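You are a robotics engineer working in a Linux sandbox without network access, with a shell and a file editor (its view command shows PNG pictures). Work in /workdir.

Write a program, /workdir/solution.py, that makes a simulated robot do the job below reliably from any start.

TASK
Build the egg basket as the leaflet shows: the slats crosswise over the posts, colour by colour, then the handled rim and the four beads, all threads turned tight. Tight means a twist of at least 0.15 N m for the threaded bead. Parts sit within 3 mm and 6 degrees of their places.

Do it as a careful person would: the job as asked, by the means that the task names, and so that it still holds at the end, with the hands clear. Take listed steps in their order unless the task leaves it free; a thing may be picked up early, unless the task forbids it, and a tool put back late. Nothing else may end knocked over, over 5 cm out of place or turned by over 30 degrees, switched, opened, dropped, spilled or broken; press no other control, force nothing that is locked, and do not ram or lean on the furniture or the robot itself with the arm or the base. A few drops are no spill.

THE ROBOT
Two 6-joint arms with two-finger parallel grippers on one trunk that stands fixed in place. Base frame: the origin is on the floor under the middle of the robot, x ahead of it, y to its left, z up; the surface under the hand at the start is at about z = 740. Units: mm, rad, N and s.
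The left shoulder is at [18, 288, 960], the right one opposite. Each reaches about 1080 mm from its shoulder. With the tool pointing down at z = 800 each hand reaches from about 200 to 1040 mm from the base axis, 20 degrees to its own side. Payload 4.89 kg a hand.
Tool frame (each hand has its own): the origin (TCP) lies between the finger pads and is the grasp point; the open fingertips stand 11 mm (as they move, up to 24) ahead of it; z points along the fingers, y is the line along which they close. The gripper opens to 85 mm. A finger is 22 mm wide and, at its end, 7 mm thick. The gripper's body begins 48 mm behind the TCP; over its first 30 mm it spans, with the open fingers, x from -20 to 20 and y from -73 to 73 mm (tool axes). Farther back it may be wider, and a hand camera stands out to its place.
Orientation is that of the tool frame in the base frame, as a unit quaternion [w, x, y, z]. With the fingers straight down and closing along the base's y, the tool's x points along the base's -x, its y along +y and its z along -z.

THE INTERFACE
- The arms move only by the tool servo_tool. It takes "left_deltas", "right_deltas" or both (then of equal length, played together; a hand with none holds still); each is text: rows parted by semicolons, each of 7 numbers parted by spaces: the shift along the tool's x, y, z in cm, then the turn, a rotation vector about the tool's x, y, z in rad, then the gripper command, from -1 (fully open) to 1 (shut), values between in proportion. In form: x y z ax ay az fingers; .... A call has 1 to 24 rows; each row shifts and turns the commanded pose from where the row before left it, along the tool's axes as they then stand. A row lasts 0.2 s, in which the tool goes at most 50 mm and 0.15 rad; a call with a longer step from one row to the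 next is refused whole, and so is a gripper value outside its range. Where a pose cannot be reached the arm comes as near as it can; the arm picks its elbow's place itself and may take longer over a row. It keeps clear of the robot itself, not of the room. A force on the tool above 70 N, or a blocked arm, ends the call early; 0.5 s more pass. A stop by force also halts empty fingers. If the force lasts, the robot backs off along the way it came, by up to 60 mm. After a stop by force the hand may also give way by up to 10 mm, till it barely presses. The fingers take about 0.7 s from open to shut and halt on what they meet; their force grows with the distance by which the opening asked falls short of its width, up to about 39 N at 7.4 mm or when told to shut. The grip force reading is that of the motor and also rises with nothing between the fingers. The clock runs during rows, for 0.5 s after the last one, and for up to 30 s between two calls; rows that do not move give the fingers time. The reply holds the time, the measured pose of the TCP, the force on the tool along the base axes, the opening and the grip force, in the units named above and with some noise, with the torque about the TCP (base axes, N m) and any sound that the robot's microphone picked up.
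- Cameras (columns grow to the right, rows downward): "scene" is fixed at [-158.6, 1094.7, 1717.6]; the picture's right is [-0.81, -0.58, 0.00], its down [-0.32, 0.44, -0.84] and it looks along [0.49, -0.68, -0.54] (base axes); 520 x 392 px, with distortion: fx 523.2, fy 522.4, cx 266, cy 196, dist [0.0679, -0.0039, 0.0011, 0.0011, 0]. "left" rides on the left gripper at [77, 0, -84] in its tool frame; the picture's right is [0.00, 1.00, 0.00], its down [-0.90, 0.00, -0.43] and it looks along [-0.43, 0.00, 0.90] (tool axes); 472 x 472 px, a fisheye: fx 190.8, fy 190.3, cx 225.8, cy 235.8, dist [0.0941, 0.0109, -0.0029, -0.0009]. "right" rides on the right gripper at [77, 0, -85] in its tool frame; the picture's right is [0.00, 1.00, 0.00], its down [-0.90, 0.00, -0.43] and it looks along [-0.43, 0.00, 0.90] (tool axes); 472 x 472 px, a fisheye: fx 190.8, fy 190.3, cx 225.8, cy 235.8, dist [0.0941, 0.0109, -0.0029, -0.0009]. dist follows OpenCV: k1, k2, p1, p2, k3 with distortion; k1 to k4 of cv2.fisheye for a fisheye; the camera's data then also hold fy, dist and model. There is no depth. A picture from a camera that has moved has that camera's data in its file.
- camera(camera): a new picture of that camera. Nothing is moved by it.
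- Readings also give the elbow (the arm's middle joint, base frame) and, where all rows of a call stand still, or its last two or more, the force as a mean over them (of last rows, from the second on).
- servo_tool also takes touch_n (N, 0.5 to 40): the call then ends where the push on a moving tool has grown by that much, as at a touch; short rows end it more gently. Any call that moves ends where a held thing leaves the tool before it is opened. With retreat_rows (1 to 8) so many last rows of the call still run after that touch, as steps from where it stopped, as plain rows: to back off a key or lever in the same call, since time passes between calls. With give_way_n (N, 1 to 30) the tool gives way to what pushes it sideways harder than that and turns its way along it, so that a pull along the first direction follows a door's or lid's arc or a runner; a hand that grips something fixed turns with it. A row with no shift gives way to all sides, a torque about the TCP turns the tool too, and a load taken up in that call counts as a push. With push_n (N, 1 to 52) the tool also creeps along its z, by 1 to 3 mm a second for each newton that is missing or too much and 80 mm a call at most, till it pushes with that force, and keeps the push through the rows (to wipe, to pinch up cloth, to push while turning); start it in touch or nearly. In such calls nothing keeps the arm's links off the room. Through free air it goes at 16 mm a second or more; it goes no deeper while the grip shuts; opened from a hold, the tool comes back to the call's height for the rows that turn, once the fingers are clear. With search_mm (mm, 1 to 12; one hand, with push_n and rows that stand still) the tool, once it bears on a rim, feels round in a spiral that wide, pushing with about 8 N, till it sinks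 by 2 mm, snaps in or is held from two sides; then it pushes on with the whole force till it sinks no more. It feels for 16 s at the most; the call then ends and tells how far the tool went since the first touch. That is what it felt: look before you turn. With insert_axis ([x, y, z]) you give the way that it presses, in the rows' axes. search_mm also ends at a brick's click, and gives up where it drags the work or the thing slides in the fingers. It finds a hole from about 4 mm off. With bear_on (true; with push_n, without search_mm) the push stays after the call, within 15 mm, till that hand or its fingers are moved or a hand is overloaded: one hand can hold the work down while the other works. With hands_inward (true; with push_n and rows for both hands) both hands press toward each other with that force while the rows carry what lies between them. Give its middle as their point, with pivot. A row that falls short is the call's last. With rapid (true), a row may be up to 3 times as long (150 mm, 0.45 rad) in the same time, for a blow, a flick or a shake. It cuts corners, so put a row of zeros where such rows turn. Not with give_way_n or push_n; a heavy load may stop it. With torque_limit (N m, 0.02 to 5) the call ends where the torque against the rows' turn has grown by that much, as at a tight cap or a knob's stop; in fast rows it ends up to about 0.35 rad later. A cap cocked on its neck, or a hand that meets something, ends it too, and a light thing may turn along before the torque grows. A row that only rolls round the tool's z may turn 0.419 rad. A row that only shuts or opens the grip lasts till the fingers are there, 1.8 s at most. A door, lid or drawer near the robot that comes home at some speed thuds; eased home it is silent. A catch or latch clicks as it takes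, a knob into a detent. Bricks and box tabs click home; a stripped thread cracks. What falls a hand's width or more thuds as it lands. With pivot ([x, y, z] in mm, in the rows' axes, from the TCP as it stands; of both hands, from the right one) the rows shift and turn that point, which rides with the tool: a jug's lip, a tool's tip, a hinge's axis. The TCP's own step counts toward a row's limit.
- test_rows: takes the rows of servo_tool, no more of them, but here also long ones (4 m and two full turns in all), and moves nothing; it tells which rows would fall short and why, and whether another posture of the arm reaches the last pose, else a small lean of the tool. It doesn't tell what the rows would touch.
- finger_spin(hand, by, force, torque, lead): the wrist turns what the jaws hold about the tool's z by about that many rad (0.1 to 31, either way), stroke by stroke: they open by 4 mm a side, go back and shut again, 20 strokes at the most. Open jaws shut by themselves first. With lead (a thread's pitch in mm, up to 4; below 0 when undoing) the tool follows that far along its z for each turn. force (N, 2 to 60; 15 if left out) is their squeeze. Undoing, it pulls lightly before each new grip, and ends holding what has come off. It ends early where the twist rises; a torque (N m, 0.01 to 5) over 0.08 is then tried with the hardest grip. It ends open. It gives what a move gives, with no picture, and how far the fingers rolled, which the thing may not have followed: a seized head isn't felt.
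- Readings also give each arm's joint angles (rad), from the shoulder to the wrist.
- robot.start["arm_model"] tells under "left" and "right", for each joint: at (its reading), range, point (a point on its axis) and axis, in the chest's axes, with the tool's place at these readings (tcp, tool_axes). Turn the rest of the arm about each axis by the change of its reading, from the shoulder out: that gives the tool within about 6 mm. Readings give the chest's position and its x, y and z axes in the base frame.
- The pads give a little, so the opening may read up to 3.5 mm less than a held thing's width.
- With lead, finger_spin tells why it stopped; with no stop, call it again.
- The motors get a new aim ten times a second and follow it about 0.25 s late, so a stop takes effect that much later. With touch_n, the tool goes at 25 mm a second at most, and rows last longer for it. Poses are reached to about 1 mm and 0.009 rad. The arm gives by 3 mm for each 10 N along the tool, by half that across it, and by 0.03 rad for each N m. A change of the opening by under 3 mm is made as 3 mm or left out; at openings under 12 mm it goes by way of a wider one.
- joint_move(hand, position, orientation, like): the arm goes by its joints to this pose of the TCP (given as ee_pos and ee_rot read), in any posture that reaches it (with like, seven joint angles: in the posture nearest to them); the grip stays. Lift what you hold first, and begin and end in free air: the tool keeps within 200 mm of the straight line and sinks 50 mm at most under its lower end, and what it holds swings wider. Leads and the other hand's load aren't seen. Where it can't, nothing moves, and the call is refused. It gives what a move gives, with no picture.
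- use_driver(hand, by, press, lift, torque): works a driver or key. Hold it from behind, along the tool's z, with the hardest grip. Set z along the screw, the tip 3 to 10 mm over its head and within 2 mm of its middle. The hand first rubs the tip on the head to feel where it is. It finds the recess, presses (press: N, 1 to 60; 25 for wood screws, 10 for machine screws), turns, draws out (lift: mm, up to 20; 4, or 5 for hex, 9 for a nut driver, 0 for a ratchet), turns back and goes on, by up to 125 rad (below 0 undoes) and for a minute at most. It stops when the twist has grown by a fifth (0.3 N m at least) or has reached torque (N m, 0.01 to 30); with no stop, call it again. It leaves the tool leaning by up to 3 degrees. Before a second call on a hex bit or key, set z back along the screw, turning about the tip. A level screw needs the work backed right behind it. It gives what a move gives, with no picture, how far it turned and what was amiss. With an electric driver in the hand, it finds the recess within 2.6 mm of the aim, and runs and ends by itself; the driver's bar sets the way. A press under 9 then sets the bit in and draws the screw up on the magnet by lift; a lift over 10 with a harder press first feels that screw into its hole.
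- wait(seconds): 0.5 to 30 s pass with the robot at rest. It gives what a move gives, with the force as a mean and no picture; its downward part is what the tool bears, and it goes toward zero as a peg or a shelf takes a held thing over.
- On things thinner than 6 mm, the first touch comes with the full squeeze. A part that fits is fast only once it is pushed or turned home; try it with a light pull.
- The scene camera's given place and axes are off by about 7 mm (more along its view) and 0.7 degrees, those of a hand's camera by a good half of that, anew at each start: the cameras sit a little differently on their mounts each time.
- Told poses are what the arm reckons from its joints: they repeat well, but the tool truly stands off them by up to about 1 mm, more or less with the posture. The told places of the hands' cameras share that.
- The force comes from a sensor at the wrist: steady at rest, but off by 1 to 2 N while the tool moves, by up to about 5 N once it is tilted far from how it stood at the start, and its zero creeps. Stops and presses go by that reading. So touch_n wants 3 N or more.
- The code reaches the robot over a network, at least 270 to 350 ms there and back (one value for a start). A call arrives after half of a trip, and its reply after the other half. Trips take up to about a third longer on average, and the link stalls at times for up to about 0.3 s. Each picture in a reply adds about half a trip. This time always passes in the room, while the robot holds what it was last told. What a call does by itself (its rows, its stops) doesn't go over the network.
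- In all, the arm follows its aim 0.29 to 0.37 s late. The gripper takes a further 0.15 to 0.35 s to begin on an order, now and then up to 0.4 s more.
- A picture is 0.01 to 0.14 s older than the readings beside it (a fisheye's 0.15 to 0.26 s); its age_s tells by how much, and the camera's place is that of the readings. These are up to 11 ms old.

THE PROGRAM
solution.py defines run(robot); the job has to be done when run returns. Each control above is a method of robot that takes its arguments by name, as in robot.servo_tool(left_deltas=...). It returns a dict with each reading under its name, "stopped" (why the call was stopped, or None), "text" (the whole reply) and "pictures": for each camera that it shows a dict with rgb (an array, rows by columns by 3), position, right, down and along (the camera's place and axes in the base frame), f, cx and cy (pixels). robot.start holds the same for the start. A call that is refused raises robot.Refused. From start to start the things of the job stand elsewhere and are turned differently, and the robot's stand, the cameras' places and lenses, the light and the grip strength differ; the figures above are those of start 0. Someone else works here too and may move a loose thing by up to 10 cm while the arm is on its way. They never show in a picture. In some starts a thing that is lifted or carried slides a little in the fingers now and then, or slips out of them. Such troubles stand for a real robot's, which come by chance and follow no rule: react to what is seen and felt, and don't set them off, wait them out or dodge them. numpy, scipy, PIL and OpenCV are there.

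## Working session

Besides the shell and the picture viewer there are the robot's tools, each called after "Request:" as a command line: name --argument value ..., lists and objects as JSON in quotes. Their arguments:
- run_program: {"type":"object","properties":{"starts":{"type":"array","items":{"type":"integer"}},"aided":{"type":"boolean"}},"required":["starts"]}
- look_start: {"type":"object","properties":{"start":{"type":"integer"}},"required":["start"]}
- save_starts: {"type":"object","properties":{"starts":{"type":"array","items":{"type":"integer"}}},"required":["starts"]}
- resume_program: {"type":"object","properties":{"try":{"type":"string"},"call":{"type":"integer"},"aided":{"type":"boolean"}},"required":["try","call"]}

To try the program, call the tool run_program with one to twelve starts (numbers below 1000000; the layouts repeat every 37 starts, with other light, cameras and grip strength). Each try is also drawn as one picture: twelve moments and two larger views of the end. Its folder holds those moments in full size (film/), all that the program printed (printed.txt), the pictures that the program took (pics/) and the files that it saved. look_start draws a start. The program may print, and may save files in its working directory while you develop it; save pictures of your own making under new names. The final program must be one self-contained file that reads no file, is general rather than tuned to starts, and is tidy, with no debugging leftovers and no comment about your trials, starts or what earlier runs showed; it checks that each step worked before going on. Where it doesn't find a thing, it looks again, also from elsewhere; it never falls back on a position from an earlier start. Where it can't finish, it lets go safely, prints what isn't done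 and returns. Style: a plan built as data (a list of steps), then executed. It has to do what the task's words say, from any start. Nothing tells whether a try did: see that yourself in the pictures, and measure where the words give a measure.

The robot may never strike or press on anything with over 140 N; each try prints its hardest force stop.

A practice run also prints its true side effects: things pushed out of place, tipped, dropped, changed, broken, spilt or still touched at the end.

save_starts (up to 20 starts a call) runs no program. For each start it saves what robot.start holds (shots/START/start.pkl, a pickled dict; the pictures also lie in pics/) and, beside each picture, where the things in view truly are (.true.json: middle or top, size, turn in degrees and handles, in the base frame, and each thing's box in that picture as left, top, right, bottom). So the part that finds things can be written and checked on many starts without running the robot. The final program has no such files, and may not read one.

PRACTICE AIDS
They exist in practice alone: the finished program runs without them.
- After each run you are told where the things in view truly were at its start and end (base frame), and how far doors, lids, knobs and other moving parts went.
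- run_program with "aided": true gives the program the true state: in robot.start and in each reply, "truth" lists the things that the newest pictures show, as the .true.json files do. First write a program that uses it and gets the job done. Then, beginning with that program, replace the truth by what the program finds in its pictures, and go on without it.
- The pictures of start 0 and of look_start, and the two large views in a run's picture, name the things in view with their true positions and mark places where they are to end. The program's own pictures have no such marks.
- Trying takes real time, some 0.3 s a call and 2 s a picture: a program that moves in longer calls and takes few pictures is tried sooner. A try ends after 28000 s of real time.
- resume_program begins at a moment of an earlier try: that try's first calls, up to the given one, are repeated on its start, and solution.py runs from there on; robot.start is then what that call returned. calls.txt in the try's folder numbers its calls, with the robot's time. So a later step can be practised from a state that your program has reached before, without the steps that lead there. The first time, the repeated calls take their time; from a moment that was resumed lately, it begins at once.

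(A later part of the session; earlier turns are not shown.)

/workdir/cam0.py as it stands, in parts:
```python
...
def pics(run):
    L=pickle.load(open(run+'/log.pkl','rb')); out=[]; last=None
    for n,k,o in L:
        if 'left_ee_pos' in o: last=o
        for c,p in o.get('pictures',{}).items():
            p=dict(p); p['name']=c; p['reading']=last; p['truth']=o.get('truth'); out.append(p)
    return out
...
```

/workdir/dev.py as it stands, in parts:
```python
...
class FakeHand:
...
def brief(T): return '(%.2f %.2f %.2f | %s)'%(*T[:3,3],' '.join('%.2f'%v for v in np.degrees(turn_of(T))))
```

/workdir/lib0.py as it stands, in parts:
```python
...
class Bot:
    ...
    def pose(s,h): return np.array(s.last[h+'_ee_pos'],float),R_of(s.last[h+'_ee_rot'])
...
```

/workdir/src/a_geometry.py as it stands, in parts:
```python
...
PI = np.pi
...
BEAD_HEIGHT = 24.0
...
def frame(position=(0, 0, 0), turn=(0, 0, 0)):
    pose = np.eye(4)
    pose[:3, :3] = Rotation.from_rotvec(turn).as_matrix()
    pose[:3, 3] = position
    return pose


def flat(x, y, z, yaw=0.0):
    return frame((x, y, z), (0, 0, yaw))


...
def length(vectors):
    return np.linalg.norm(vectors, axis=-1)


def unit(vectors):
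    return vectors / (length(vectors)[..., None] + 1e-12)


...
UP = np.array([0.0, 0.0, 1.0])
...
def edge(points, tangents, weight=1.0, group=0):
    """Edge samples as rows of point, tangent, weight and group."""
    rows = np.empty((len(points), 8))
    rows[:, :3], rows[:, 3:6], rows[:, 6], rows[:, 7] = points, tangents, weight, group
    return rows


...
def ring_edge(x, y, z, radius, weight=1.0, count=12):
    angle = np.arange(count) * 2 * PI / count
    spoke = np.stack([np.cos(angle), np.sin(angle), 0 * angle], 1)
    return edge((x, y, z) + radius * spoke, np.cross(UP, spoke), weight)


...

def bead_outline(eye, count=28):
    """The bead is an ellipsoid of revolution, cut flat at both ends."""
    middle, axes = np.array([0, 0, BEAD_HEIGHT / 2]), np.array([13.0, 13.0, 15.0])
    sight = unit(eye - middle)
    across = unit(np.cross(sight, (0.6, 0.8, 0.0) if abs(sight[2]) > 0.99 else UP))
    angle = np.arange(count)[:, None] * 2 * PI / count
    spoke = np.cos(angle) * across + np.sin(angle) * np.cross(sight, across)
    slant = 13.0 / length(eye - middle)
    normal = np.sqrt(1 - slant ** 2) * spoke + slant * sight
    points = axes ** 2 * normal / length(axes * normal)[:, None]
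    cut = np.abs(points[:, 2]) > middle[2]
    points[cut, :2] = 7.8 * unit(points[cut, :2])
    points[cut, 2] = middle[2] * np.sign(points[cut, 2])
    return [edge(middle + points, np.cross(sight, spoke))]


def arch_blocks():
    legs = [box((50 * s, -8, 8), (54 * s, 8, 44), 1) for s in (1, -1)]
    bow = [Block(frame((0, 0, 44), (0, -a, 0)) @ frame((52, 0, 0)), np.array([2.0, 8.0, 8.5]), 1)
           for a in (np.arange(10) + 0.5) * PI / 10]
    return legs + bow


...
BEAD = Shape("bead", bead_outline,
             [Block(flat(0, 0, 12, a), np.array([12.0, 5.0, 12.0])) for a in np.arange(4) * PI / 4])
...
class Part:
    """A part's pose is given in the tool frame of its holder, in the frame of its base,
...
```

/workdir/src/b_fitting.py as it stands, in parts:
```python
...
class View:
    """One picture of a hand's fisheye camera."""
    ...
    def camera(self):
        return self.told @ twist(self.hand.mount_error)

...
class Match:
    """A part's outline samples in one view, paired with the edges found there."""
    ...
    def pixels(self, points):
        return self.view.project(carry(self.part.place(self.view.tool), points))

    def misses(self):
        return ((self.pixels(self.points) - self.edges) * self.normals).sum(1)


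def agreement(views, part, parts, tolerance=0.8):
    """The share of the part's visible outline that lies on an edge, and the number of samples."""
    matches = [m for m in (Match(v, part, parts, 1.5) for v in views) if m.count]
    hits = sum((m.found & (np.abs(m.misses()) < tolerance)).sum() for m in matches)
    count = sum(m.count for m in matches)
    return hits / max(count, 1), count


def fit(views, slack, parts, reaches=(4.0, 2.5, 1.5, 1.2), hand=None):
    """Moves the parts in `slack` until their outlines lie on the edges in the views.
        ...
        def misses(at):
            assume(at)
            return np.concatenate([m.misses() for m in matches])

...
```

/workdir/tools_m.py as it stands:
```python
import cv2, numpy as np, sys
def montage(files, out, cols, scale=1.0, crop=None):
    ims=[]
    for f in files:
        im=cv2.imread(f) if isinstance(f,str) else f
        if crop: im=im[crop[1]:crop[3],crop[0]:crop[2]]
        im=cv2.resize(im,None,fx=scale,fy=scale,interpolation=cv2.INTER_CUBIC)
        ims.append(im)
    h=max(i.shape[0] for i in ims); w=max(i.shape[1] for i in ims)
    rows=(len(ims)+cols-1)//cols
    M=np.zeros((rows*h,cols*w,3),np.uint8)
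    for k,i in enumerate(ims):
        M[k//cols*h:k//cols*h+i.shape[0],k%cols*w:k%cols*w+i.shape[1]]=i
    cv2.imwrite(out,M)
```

View /workdir/tmp/a.png

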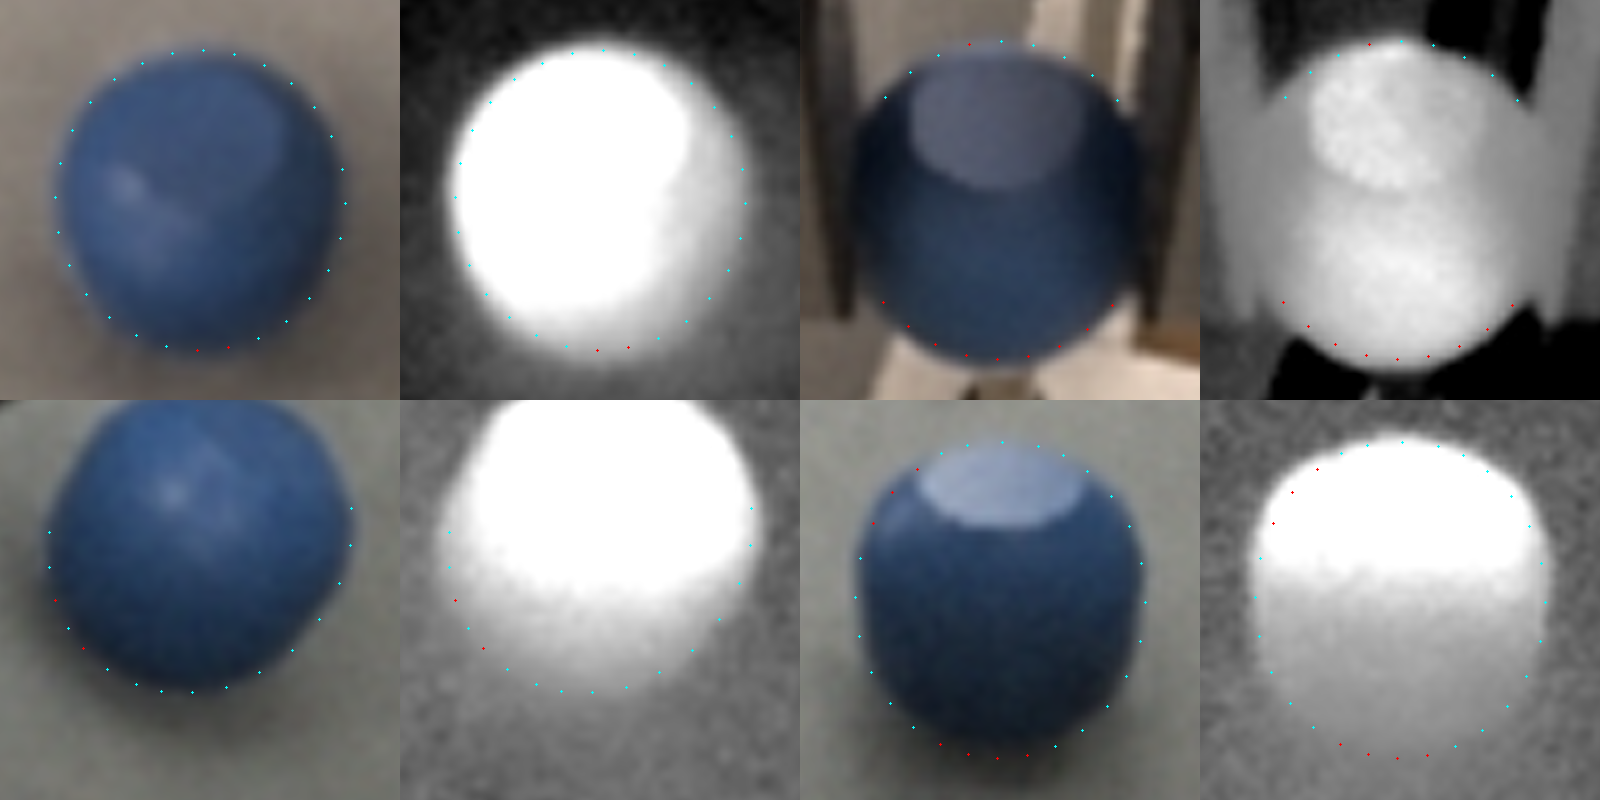

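```bash
cd /workdir; python3 - <<'E'
s=open('src/a_geometry.py').read()
a=s.index("def bead_outline"); b=s.index("def arch_blocks")
s=s[:a]+'''BEAD_PROFILE = np.array([(13.0, 5.0), (12.2, 8.0), (10.2, 10.5), (7.5, 12.0)])  # radius, height from the middle


def bead_outline(eye, count=32):
    middle = np.array([0, 0, BEAD_HEIGHT / 2])
    sight = unit(eye - middle)
    across = unit(np.cross(sight, (0.6, 0.8, 0.0) if abs(sight[2]) > 0.99 else UP))
    angle = (np.arange(count)[:, None] + 0.5) * 2 * PI / count
    spoke = np.cos(angle) * across + np.sin(angle) * np.cross(sight, across)
    slant = 14.0 / length(eye - middle)
    normal = np.sqrt(1 - slant ** 2) * spoke + slant * sight
    farthest = (np.stack([length(normal[:, :2]), np.abs(normal[:, 2])], 1) @ BEAD_PROFILE.T).argmax(1)
    radius, height = BEAD_PROFILE[farthest].T
    points = np.column_stack([radius[:, None] * unit(normal[:, :2]), height * np.sign(normal[:, 2])])
    face = ring_edge(0, 0, BEAD_HEIGHT * (sight[2] > 0), BEAD_PROFILE[-1, 0], count=16)
    near_half = face[:, :2] @ sight[:2] > -1.0
    return [edge(middle + points, np.cross(sight, spoke)), face[near_half]]


'''+s[b:]
open('src/a_geometry.py','w').write(s)
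E
cat > t3.py <<'E'
from dev import *
import cam0
from scipy.optimize import minimize
np.set_printoptions(linewidth=200,precision=2,suppress=True)
st=pickle.load(open('shots/0/start.pkl','rb')); H=FakeHand('right',st); H.mount_error=np.array([.9348,-2.1088,-7.7235,.0006,.002,-.0035])
P=cam0.pics('runs/006_start0'); C=[]
H.opening=44; C.append((View(P[2],H),Part(BEAD,'',flat(808.41,-12.95,740))))
H.opening=25; C.append((View(P[3],H),Part(BEAD,'',frame((.15,-.09,30.76),(0,PI,0)),holder=H)))
L=FakeHand('left',st); L.mount_error=np.array([1.89,1.97,-.71,-.0006,.0032,.0051])
P=cam0.pics('runs/004_start0')+cam0.pics('runs/002_start0')
for i in (16,17,18,19,21,22,26,27):
    v=View(P[i],L)
    for x,y in((763.75,-97.9),(880.6,-44.3),(806.9,-13.2)):
        if length(v.camera[:3,3]-(x,y,750))<190: C.append((v,Part(BEAD,'',flat(x,y,740))))
S=np.array([3,3,.01,0,0,0])
for it in range(4):
    for v,b in C: fit([v],{b:S},[b])
    rows=[]
    for v,b in C:
        m=Match(v,b,[b],1.5)
        if not m.count: continue
        px=m.pixels(m.points); r=length(m.points[:,:2]); z=abs(m.points[:,2]-12)
        out=m.points.copy(); out[:,:2]*=((r+.1)/r)[:,None]; dr=((m.pixels(out)-px)*m.normals).sum(1)*10
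        rows+=[(z[i],-m.misses()[i]/dr[i],abs(dr[i])*m.weight[i],m.points[i,2]>12) for i in range(m.count)]
    rows=np.array(rows)
    for k,(r,z) in enumerate(BEAD_PROFILE):
        s=(abs(rows[:,0]-z)<.01)&(rows[:,2]>.3); d=np.median(rows[s,1]); BEAD_PROFILE[k,0]+=d*.8
        print(z,s.sum(),round(d,2),'upper %.2f lower %.2f'%(np.median(rows[s&(rows[:,3]>0),1]),np.median(np.r_[rows[s&(rows[:,3]==0),1],0])),end=' | ')
    print(BEAD_PROFILE[:,0])
print([brief(b.pose)[:20] for v,b in C[:2]])
for v,b in C:
    z=b.pose[2,3]; fit([v],{b:np.array([5,5,5,0,0,0])},[b]); print(round(b.pose[2,3]-z,2),np.round(agreement([v],b,[b]),2),end=' ')
E
python3 t3.py
```

```text
5.0 171 -0.3 upper -0.41 lower -0.19 | 8.0 255 -0.18 upper -0.32 lower -0.13 | 10.5 43 -0.61 upper -0.93 lower -0.10 | 12.0 138 -0.13 upper -0.13 lower 0.00 | [12.76 12.06  9.72  7.39]
5.0 157 -0.17 upper -0.11 lower -0.23 | 8.0 310 -0.3 upper -0.47 lower -0.16 | 10.5 22 -0.39 upper -1.08 lower 0.00 | 12.0 149 -0.29 upper -0.29 lower 0.00 | [12.62 11.81  9.4   7.16]
5.0 181 -0.13 upper -0.04 lower -0.41 | 8.0 303 -0.29 upper -0.29 lower -0.24 | 10.5 21 -0.27 upper -0.90 lower -0.00 | 12.0 153 -0.22 upper -0.22 lower 0.00 | [12.52 11.59  9.18  6.98]
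5.0 220 -0.06 upper 0.02 lower -0.33 | 8.0 264 -0.16 upper -0.14 lower -0.20 | 10.5 19 -0.2 upper -0.29 lower -0.09 | 12.0 155 -0.08 upper -0.08 lower 0.00 | [12.47 11.46  9.02  6.92]
['(808.09 -12.96 740.0', '(0.67 0.21 30.76 | 0']
0.2 [ 0.93 41.  ] -1.07 [ 0.93 29.  ] -1.55 [ 0.93 42.  ] -2.04 [ 0.98 42.  ] -0.54 [ 0.93 41.  ] -1.19 [ 0.95 42.  ] -1.33 [ 1. 41.] -1.1 [ 0.95 42.  ] 0.99 [ 0.88 42.  ] -1.45 [ 0.96 26.  ] 0.94 [ 1. 41.] 0.73 [ 0.88 41.  ] -0.82 [ 0.95 41.  ] 0.32 [ 0.9 41. ] -1.72 [ 0.97 33.  ] 0.0 [0. 0.] -0.85 [ 0.88 41.  ] -0.23 [ 0.9 41. ] 
```

```bash
cd /workdir && ls -la . src runs && cat src/a_geometry.py
```

```text
.:
total 136
drwxr-xr-x  8 agent agent  4096 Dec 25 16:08 .
drwxr-xr-x 22 root  root   4096 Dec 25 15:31 ..
-rwxr-xr-x  1 agent agent   171 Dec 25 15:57 build.sh
-rw-r--r--  1 agent agent  1713 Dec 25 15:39 cam0.py
-rw-r--r--  1 agent agent  1466 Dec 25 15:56 dev.py
-rw-r--r--  1 agent agent  1718 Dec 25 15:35 lib0.py
-rw-r--r--  1 agent agent  4604 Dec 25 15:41 meas0.py
-rw-r--r--  1 agent agent  6629 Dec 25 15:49 meas1.py
drwxr-xr-x  2 agent agent  4096 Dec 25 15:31 pics
drwxr-xr-x  7 agent agent  4096 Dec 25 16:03 runs
drwxr-xr-x 14 agent agent  4096 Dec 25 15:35 shots
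-rw-r--r--  1 agent agent 27837 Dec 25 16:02 solution.py
drwxr-xr-x  2 agent agent  4096 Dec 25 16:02 src
drwxr-xr-x  3 agent agent  4096 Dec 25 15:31 start0
-rw-r--r--  1 agent agent  1720 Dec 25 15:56 t1.py
-rw-r--r--  1 agent agent   305 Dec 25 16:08 t2.py
-rw-r--r--  1 agent agent  1830 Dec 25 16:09 t3.py
drwxr-xr-x  2 agent agent  4096 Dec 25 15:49 tmp
-rw-r--r--  1 agent agent   594 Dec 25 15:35 tools_m.py
-rw-r--r--  1 agent agent  4682 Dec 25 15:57 x1.py
-rw-r--r--  1 agent agent  4526 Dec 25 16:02 x2.py
-rw-r--r--  1 agent agent   673 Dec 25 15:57 x_common.py
-rw-r--r--  1 agent agent  1538 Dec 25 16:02 x_res.py

runs:
total 28
drwxr-xr-x 7 agent agent 4096 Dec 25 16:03 .
drwxr-xr-x 8 agent agent 4096 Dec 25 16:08 ..
drwxr-xr-x 4 agent agent 4096 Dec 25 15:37 002_start0
drwxr-xr-x 4 agent agent 4096 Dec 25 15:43 003_start0
drwxr-xr-x 4 agent agent 4096 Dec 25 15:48 004_start0
drwxr-xr-x 4 agent agent 4096 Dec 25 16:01 005_start0
drwxr-xr-x 4 agent agent 4096 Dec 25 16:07 006_start0

src:
total 36
drwxr-xr-x 2 agent agent  4096 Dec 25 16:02 .
drwxr-xr-x 8 agent agent  4096 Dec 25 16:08 ..
-rw-r--r-- 1 agent agent 10639 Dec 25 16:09 a_geometry.py
-rw-r--r-- 1 agent agent  7669 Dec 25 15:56 b_fitting.py
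-rw-r--r-- 1 agent agent  5205 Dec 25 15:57 d_hand.py
"""Builds the egg basket: three layers of slats, the handled rim and four threaded beads.

Parts are found by colour in the hand cameras' pictures and placed exactly by fitting their
known outlines to the pictures' edges. Lengths are in mm, angles in rad, poses are 4 x 4 matrices.
"""
from dataclasses import dataclass
from itertools import product

import cv2
import numpy as np
from scipy.ndimage import gaussian_filter1d
from scipy.spatial.transform import Rotation

PI = np.pi

# The kit. Every part has its origin in the middle of its underside.
POST = 52.0            # posts and holes lie this far from the middle
BOARD_TOP = 9.0
SHOULDER_TOP = 52.0    # where a wooden post ends and its threaded stud begins
STUD_TOP = 63.0
SLAT_HEIGHT = 12.0
RIM_HEIGHT = 98.0
BEAD_HEIGHT = 24.0
HOLE_RADIUS = 4.75
CORNERS = [(sx * POST, sy * POST) for sx, sy in product((1, -1), repeat=2)]


class Trouble(Exception):
    """A step did not work out."""


# ---------------------------------------------------------------- poses

def frame(position=(0, 0, 0), turn=(0, 0, 0)):
    pose = np.eye(4)
    pose[:3, :3] = Rotation.from_rotvec(turn).as_matrix()
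    pose[:3, 3] = position
    return pose


def flat(x, y, z, yaw=0.0):
    return frame((x, y, z), (0, 0, yaw))


def twist(six):
    return frame(six[:3], six[3:])


def inverse(pose):
    return np.linalg.inv(pose)


def carry(pose, points):
    return np.asarray(points, float) @ pose[:3, :3].T + pose[:3, 3]


def turn_of(pose):
    return Rotation.from_matrix(pose[:3, :3]).as_rotvec()


def yaw_of(pose):
    return np.arctan2(-pose[0, 1], pose[1, 1])


def lean_of(pose):
    """The angle between the pose's z axis and the upward direction."""
    return np.arccos(np.clip(pose[2, 2], -1, 1))


def raised(pose, by):
    return frame((0, 0, by)) @ pose


def wrap(angle, period=2 * PI):
    return (angle + period / 2) % period - period / 2


def length(vectors):
    return np.linalg.norm(vectors, axis=-1)


def unit(vectors):
    return vectors / (length(vectors)[..., None] + 1e-12)


def apart(one, other):
    """The level distance between two poses."""
    return length(one[:2, 3] - other[:2, 3])


DOWN = frame(turn=(0, PI, 0))
UP = np.array([0.0, 0.0, 1.0])


# ---------------------------------------------------------------- shapes

@dataclass
class Block:
    """A box that stands for some solid piece; a piece hides no edge of its own group."""
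    pose: np.ndarray
    half: np.ndarray
    group: int = 0

    def distance(self, points):
        beyond = np.abs(carry(inverse(self.pose), points)) - self.half
        return length(np.maximum(beyond, 0)) + np.minimum(beyond.max(-1), 0)

    def hides(self, points, eye, margin):
        back = inverse(self.pose)
        start = carry(back, points)
        way = carry(back, eye) - start + 1e-9
        one, other = (-self.half - margin - start) / way, (self.half + margin - start) / way
        enter, leave = np.minimum(one, other).max(1), np.maximum(one, other).min(1)
        return (enter < leave) & (leave > 0) & (enter < 1)

    def points(self, spacing=6.0):
        axes = [np.linspace(-h, h, int(np.ceil(2 * h / spacing)) + 1) for h in self.half]
        return carry(self.pose, np.stack(np.meshgrid(*axes), -1).reshape(-1, 3))


def box(low, high, group=0):
    low, high = np.array(low, float), np.array(high, float)
    return Block(frame((low + high) / 2), np.abs(high - low) / 2, group)


def edge(points, tangents, weight=1.0, group=0):
    """Edge samples as rows of point, tangent, weight and group."""
    rows = np.empty((len(points), 8))
    rows[:, :3], rows[:, 3:6], rows[:, 6], rows[:, 7] = points, tangents, weight, group
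    return rows


def along(start, end, spacing):
    start, end = np.array(start, float), np.array(end, float)
    count = max(2, round(length(end - start) / spacing))
    return start + np.linspace(0, 1, count)[:, None] * (end - start), unit(end - start)


def wall_edges(start, end, height, eye, spacing=5.0):
    """The upper and, if the wall is in view, the lower edge of a wall that faces to the right."""
    foot, tangent = along((*start, 0), (*end, 0), spacing)
    top = foot + height * UP
    outward = np.cross(tangent, UP)
    if (eye - top[0]) @ outward <= 0:
        return [edge(top, tangent)]
    width = length(np.cross(unit(top - eye), unit(foot - eye)) @ tangent[:, None])
    weight = np.where((width > 0.002) & (width < 0.016), 0.3, 0.8)
    return [edge(top, tangent, weight), edge(foot, tangent, weight)]


def ring_edge(x, y, z, radius, weight=1.0, count=12):
    angle = np.arange(count) * 2 * PI / count
    spoke = np.stack([np.cos(angle), np.sin(angle), 0 * angle], 1)
    return edge((x, y, z) + radius * spoke, np.cross(UP, spoke), weight)


def rod_edges(x, y, radius, low, high, eye, group, weight=1.0):
    side = radius * unit(np.cross(UP, eye - (x, y, 0)))
    return [edge(*along((x, y, low) + s * side, (x, y, high) + s * side, 3.0), weight, group)
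            for s in (1, -1)]


def quarter_turns(points):
    return [carry(flat(0, 0, 0, k * PI / 2), points) for k in range(4)]


def board_outline(eye, rounding=2.0):
    edges = []
    inner = 66 - rounding
    for start, end in quarter_turns([(inner, -60, 0), (inner, 60, 0)]):
        core, tangent = along(start, end, 4.0)
        outward = np.cross(tangent, UP)
        side_seen = (eye - start) @ outward > rounding
        core[:, 2] = rounding if side_seen else BOARD_TOP - rounding
        normal = unit(np.cross(tangent, eye - core))
        edges.append(edge(core + rounding * normal, tangent, 0.6 if side_seen else 1.0))
    for group, (x, y) in enumerate(CORNERS, 1):
        edges += rod_edges(x, y, 4.0, BOARD_TOP + 5, SHOULDER_TOP - 2, eye, group)
        edges += rod_edges(x, y, 3.0, SHOULDER_TOP + 3, STUD_TOP - 2, eye, group, 0.7)
    return edges


def slat_outline(eye):
    edges = []
    for s in (1, -1):
        edges += wall_edges((63 * s, 9 * s), (-63 * s, 9 * s), SLAT_HEIGHT, eye)
        edges += wall_edges((66 * s, -6 * s), (66 * s, 6 * s), SLAT_HEIGHT, eye, 3.0)
        edges.append(ring_edge(s * POST, 0, SLAT_HEIGHT, HOLE_RADIUS))
    return edges


def rim_outline(eye):
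    edges = [ring_edge(x, y, 8, HOLE_RADIUS) for x, y in CORNERS]
    for s in (1, -1):
        for start, end in [((63, 63), (-63, 63)), ((-38, 41), (38, 41)), ((41, 38), (41, -38)),
                           ((63, -38), (63, 38)), ((66, 44), (66, 60)), ((66, -60), (66, -44))]:
            edges += wall_edges(s * np.array(start), s * np.array(end), 8, eye, 6.0)
        angle = np.linspace(0, PI, 25)
        spoke = np.stack([np.cos(angle), 0 * angle, np.sin(angle)], 1)
        arch = (0, 8 * s, 44) + 54 * spoke
        seen = ((eye - arch) * spoke).sum(1) > 5
        edges.append(edge(arch[seen], np.cross((0, 1, 0), spoke[seen]), 0.7, 1))
    return edges


BEAD_PROFILE = np.array([(13.0, 5.0), (12.2, 8.0), (10.2, 10.5), (7.5, 12.0)])  # radius, height from the middle


def bead_outline(eye, count=32):
    middle = np.array([0, 0, BEAD_HEIGHT / 2])
    sight = unit(eye - middle)
    across = unit(np.cross(sight, (0.6, 0.8, 0.0) if abs(sight[2]) > 0.99 else UP))
    angle = (np.arange(count)[:, None] + 0.5) * 2 * PI / count
    spoke = np.cos(angle) * across + np.sin(angle) * np.cross(sight, across)
    slant = 14.0 / length(eye - middle)
    normal = np.sqrt(1 - slant ** 2) * spoke + slant * sight
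    farthest = (np.stack([length(normal[:, :2]), np.abs(normal[:, 2])], 1) @ BEAD_PROFILE.T).argmax(1)
    radius, height = BEAD_PROFILE[farthest].T
    points = np.column_stack([radius[:, None] * unit(normal[:, :2]), height * np.sign(normal[:, 2])])
    face = ring_edge(0, 0, BEAD_HEIGHT * (sight[2] > 0), BEAD_PROFILE[-1, 0], count=16)
    near_half = face[:, :2] @ sight[:2] > -1.0
    return [edge(middle + points, np.cross(sight, spoke)), face[near_half]]


def arch_blocks():
    legs = [box((50 * s, -8, 8), (54 * s, 8, 44), 1) for s in (1, -1)]
    bow = [Block(frame((0, 0, 44), (0, -a, 0)) @ frame((52, 0, 0)), np.array([2.0, 8.0, 8.5]), 1)
           for a in (np.arange(10) + 0.5) * PI / 10]
    return legs + bow


class Shape:
    def __init__(self, name, outline, blocks):
        self.name, self.outline, self.blocks = name, outline, blocks
        self.points = np.vstack([block.points() for block in blocks])


BOARD = Shape("board", board_outline,
              [box((-66, -66, 0), (66, 66, BOARD_TOP))]
              + [box((x - 3.5, y - 3.5, BOARD_TOP), (x + 3.5, y + 3.5, STUD_TOP), group)
                 for group, (x, y) in enumerate(CORNERS, 1)])
SLAT = Shape("slat", slat_outline, [box((-66, -9, 0), (66, 9, SLAT_HEIGHT))])
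RIM = Shape("rim", rim_outline,
            [box((-66, 41 * s, 0), (66, 63 * s, 8)) for s in (1, -1)]
            + [box((41 * s, -41, 0), (63 * s, 41, 8)) for s in (1, -1)] + arch_blocks())
BEAD = Shape("bead", bead_outline,
             [Block(flat(0, 0, 12, a), np.array([12.0, 5.0, 12.0])) for a in np.arange(4) * PI / 4])


def fingertip(opening):
    """How far the fingertips stand ahead of the TCP; they swing on 57.5 mm links."""
    return np.sqrt(57.5 ** 2 - (opening / 2 - 5.5) ** 2) - 33.0


def finger_blocks(opening):
    """The fingers, their links and the palm, in the tool frame."""
    gap, tip = opening / 2, fingertip(opening)
    blocks = [box((-20, -45, -54), (20, 45, -70)), box((-38, -45, -62), (38, 45, -150))]
    for s in (1, -1):
        blocks += [box((-11, s * gap, tip), (11, s * (gap + 8), tip - 20)),
                   box((-11, s * gap, tip - 20), (11, s * (gap + 14), tip - 38)),
                   box((-14, s * gap, tip - 38), (14, s * (gap + 22), tip - 46)),
                   box((-20, s * (gap - 2), tip - 46), (20, s * (gap + 20), -62))]
        wrist = np.array([0, s * (gap + 26), tip - 51])
        knuckle = np.array([0, s * (58 + opening / 20), -65 - opening / 4])
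        way = wrist - knuckle
        blocks.append(Block(frame((wrist + knuckle) / 2, (-np.arctan2(way[1], way[2]), 0, 0)),
                            np.array([14.0, 7.0, length(way) / 2 + 6])))
    return blocks


@dataclass(eq=False)
class Part:
    """A part's pose is given in the tool frame of its holder, in the frame of its base,
    or else in the robot's base frame."""
    shape: Shape
    colour: str
    pose: np.ndarray
    holder: object = None
    base: object = None

    def place(self, tool=None):
        if self.holder is not None:
            return (self.holder.pose if tool is None else tool) @ self.pose
        return self.pose if self.base is None else self.base.pose @ self.pose

    def __str__(self):
        return f"{self.colour} {self.shape.name}"
```

```bash
cd /workdir && cat src/b_fitting.py src/d_hand.py
```

```text
# ---------------------------------------------------------------- pictures and outline fitting

class View:
    """One picture of a hand's fisheye camera."""

    def __init__(self, picture, hand):
        self.hand = hand
        self.lens = picture
        self.light = ((np.asarray(picture["rgb"]) / 255.0) ** 2.2).astype(np.float32)
        self.told = camera_pose(picture)
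        self.tool = self.told @ inverse(hand.mount)
        self.fingers = finger_blocks(hand.opening)

    @property
    def camera(self):
        return self.told @ twist(self.hand.mount_error)

    def project(self, points):
        camera = self.camera
        x, y, z = np.moveaxis((points - camera[:3, 3]) @ camera[:3, :3], -1, 0)
        off_axis = np.hypot(x, y) + 1e-9
        angle = np.arctan2(off_axis, z)
        bent = np.polyval([*self.lens["dist"][3::-1], 1], np.minimum(angle, 1.5) ** 2)
        scale = angle * bent / off_axis
        return np.stack([self.lens["f"] * scale * x + self.lens["cx"],
                         self.lens["fy"] * scale * y + self.lens["cy"]], -1)

    def sample(self, pixels):
        pixels = pixels.astype(np.float32)
        return cv2.remap(self.light, pixels[..., 0], pixels[..., 1], cv2.INTER_CUBIC)

    def in_field(self, pixels):
        size = np.array(self.light.shape[1::-1])
        from_axis = length(pixels - (self.lens["cx"], self.lens["cy"]))
        return (from_axis < 0.47 * size.min()) & ((pixels > 4) & (pixels < size - 5)).all(-1)

    def past_fingers(self, points, margin=2.0):
        back = inverse(self.tool)
        points, eye = carry(back, points), carry(back, self.camera[:3, 3])
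        return ~np.any([block.hides(points, eye, margin) for block in self.fingers], axis=0)

    def shows(self, part):
        return part.holder is None or part.holder is self.hand


def camera_pose(picture):
    pose = frame(picture["position"])
    axes = np.array([picture["right"], picture["down"], picture["along"]], float).T
    pose[:3, :3] = Rotation.from_matrix(axes).as_matrix()
    return pose


def visible_outline(view, part, parts):
    """The samples of the part's outline that nothing hides in this view, in the part's frame."""
    place, eye = part.place(view.tool), view.camera[:3, 3]
    samples = np.vstack(part.shape.outline(carry(inverse(place), eye)))
    points = carry(place, samples[:, :3])
    seen = view.in_field(view.project(points)) & view.past_fingers(points)
    for other in {part, *parts}:
        if view.shows(other) and seen.any():
            back = inverse(other.place(view.tool))
            own_points, own_eye = carry(back, points), carry(back, eye)
            margin = -0.3 if other.base is not None and other is not part else 1.0
            for block in other.shape.blocks:
                hidden = block.hides(own_points, own_eye, margin)
                seen &= ~hidden | ((other is part) & (samples[:, 7] == block.group))
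    return samples[seen]


def find_edges(view, pixels, normals, reach):
    """For each pixel, the offset along its normal to the best edge nearby, and its contrast."""
    steps = np.arange(-reach - 1.5, reach + 1.51, 0.25)
    line = pixels[:, None] + steps[None, :, None] * normals[:, None]
    sideways = (normals[:, ::-1] * (-1, 1))[:, None]
    profile = sum(view.sample(line + k * sideways) for k in (-0.8, 0, 0.8)) / 3
    slope = 4 * gaussian_filter1d(profile, 2.0, axis=1, order=1)
    slope = length(slope / np.sqrt(np.abs(profile.mean(1, keepdims=True)) + 0.01))
    peak = np.zeros(slope.shape, bool)
    peak[:, 5:-5] = (slope[:, 5:-5] >= slope[:, 4:-6]) & (slope[:, 5:-5] > slope[:, 6:-4])
    best = np.clip((slope * peak * np.exp(-0.5 * (steps / reach) ** 2)).argmax(1), 1, len(steps) - 2)
    before, at, after = (slope[np.arange(len(best)), best + k] for k in (-1, 0, 1))
    offset = steps[best] + 0.125 * np.clip((before - after) / (before - 2 * at + after - 1e-9), -1, 1)
    return offset, at * peak.any(1)


class Match:
    """A part's outline samples in one view, paired with the edges found there."""
    FAINT, CLEAR = 0.025, 0.08

    def __init__(self, view, part, parts, reach):
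        self.view, self.part = view, part
        samples = visible_outline(view, part, parts)
        self.points, self.count = samples[:, :3], len(samples)
        if self.count:
            pixels = self.pixels(self.points)
            tangents = unit(self.pixels(self.points + 0.1 * samples[:, 3:6]) - pixels)
            self.normals = tangents[:, ::-1] * (1, -1)
            offset, contrast = find_edges(view, pixels, self.normals, reach)
            self.edges = pixels + offset[:, None] * self.normals
            self.found = contrast > self.FAINT
            self.weight = samples[:, 6] * self.found * np.minimum(contrast / self.CLEAR, 1)

    def pixels(self, points):
        return self.view.project(carry(self.part.place(self.view.tool), points))

    def misses(self):
        return ((self.pixels(self.points) - self.edges) * self.normals).sum(1)


def agreement(views, part, parts, tolerance=0.8):
    """The share of the part's visible outline that lies on an edge, and the number of samples."""
    matches = [m for m in (Match(v, part, parts, 1.5) for v in views) if m.count]
    hits = sum((m.found & (np.abs(m.misses()) < tolerance)).sum() for m in matches)
    count = sum(m.count for m in matches)
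    return hits / max(count, 1), count


def fit(views, slack, parts, reaches=(4.0, 2.5, 1.5, 1.2), hand=None):
    """Moves the parts in `slack` until their outlines lie on the edges in the views.

    `slack` gives the likely error of each part's three shifts and three turns: in the tool's
    axes for a held part, else in its own. Parts seated on a base move with it.
    With `hand`, the mounting error of that hand's camera is fitted as well.
    """
    free = list(slack)
    first = [part.pose for part in free]
    spread = np.concatenate([slack[part] for part in free] + [MOUNT_SLACK] * (hand is not None))
    first_error = None if hand is None else hand.mount_error
    riders = [part for part in parts if part.base in slack and part not in slack]

    def assume(values):
        for k, (part, pose) in enumerate(zip(free, first)):
            change = twist(values[6 * k:6 * k + 6])
            part.pose = pose @ change if part.holder is None else change @ pose
        if hand is not None:
            hand.mount_error = first_error + values[-6:]

    values, live = np.zeros(len(spread)), np.flatnonzero(spread)
    for reach in reaches:
        matches = [Match(view, part, parts, reach) for view in views for part in free + riders
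                   if view.shows(part)]
        matches = [m for m in matches if m.count]
        if not matches:
            return
        trust = np.concatenate([m.weight * (0.4 if m.part in riders else 1.0) for m in matches])

        def misses(at):
            assume(at)
            return np.concatenate([m.misses() for m in matches])

        now = misses(values)
        slopes = np.stack([(misses(values + 1e-3 * spread * (np.arange(len(spread)) == k)) - now) * 1e3
                           for k in live], 1)
        start = values[live] / spread[live]
        step, scale = np.zeros(len(live)), 0.25 * reach
        for _ in range(8):
            weight = trust ** 2 / (scale ** 2 + (now + slopes @ step) ** 2)
            normal = slopes.T @ (weight[:, None] * slopes) + np.eye(len(live))
            step = -np.linalg.solve(normal, slopes.T @ (weight * now) + start)
        values[live] += step * spread[live]
        assume(values)


MOUNT_SLACK = np.array([4.0, 4.0, 4.0, 0.008, 0.008, 0.008])
ON_TABLE = np.array([5.0, 5.0, 0.3, 0.0, 0.0, 0.08])


# ---------------------------------------------------------------- the arms

OPEN = 85.0


def reading_pose(reply, name):
    w, x, y, z = reply[name + "_ee_rot"]
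    return frame(reply[name + "_ee_pos"], Rotation.from_quat((x, y, z, w)).as_rotvec())


class Hand:
    """One arm with its gripper and camera. `aim` follows the pose that the rows have commanded."""

    def __init__(self, robot, name):
        self.robot, self.name = robot, name
        self.side = 1 if name == "left" else -1
        self.note(robot.start)
        self.aim = self.pose
        self.asked = self.opening
        self.mount = inverse(self.pose) @ camera_pose(robot.start["pictures"][name])
        self.mount_error = np.zeros(6)
        model = robot.start["arm_model"][name]
        joints, normal = np.array(model["point"]), np.array(model["axis"][1])
        self.shoulder = joints[0] + robot.start["chest position"]
        self.plane_offset = (joints[5] - joints[0]) @ normal
        self.arm_length = sum(length(np.cross(joints[b] - joints[a], normal)) for a, b in ((1, 3), (3, 4)))
        tool_z = np.array(model["tool_axes"][2])
        self.hand_length = (model["tcp"] - joints[5]) @ tool_z
        self.wrist_length = length(np.cross(model["tcp"] - joints[5], tool_z))

    def note(self, reply):
        self.pose = reading_pose(reply, self.name)
        self.opening = reply[self.name + "_grip_width"]
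        self.force = np.array(reply[self.name + "_wrist_force"], float)
        self.torque = np.array(reply[self.name + "_torque"], float)

    def heading(self, tool):
        """The direction of the arm's plane when the tool is at this pose."""
        x, y, _ = carry(tool, (0, 0, -self.hand_length)) - self.shoulder
        return np.arctan2(y, x) - np.arcsin(np.clip(self.plane_offset / np.hypot(x, y), -1, 1))

    def roll(self, tool):
        """How far the last joint stands from the middle of its range at this pose."""
        return wrap(yaw_of(tool) - self.heading(tool))

    def spare_reach(self, tool):
        heading = self.heading(tool)
        normal = np.array([-np.sin(heading), np.cos(heading), 0])
        wrist = carry(tool, (0, 0, -self.hand_length))
        wrist = wrist - self.wrist_length * unit(np.cross(tool[:3, 2], normal))
        return self.arm_length - length(np.cross(wrist - self.shoulder, normal))

    def path(self, start, end, pace):
        """Poses from start to end, a row apart, that turn the last joint within its range."""
        swing = self.heading(end) + self.roll(end) - self.heading(start) - self.roll(start)
        rest = turn_of(inverse(start) @ flat(0, 0, 0, -swing) @ end)
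        way = end[:3, 3] - start[:3, 3]
        count = max(1, int(np.ceil(max(length(way) / pace, (abs(swing) + length(rest)) / 0.145))))
        poses = []
        for share in np.arange(1, count + 1) / count:
            pose = flat(0, 0, 0, share * swing) @ start @ frame(turn=share * rest)
            pose[:3, 3] = start[:3, 3] + share * way
            poses.append(pose)
        return poses

    def play(self, poses, openings, **options):
        """Sends one row for each pose; tells whether all of them were played to the end."""
        for first in range(0, len(poses), 24):
            chunk = poses[first:first + 24]
            rows = []
            for before, after, opening in zip([self.aim] + chunk, chunk, openings[first:]):
                step = inverse(before) @ after
                numbers = [*step[:3, 3] / 10, *turn_of(step), 1 - 2 * opening / OPEN]
                rows.append(" ".join(f"{number:.5f}" for number in numbers))
            self.reply = self.robot.servo_tool(**{self.name + "_deltas": ";".join(rows)}, **options)
            self.note(self.reply)
            self.asked = openings[first + len(chunk) - 1]
            if self.reply["stopped"]:
                nearest = min([self.aim] + chunk, key=lambda pose: self.mismatch(pose))
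                self.aim = nearest.copy()
                self.trust_reading()
                return False
            self.aim = chunk[-1]
        self.trust_reading()
        return True

    def mismatch(self, pose):
        step = inverse(pose) @ self.pose
        return length(step[:3, 3]) + 60 * length(turn_of(step))

    def trust_reading(self):
        """Draws the aim to within the arm's usual error of where the tool really stands."""
        shift = self.pose[:3, 3] - self.aim[:3, 3]
        turn = turn_of(self.pose @ inverse(self.aim))
        aim = frame(turn=turn - np.clip(turn, -0.006, 0.006)) @ self.aim
        aim[:3, 3] = self.aim[:3, 3] + shift - np.clip(shift, -0.6, 0.6)
        self.aim = aim

    def move(self, *targets, opening=None, pace=40.0, rest=2, **options):
        poses = []
        for start, end in zip((self.aim, *targets), targets):
            poses += self.path(start, end, pace)
        poses += [targets[-1]] * rest
        opening = self.asked if opening is None else opening
        return self.play(poses, [min(opening, OPEN)] * len(poses), **options)

    def grip(self, opening):
        self.play([self.aim], [min(opening, OPEN)])

    def look(self):
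        return View(self.robot.camera(camera=self.name)["pictures"][self.name], self)
```

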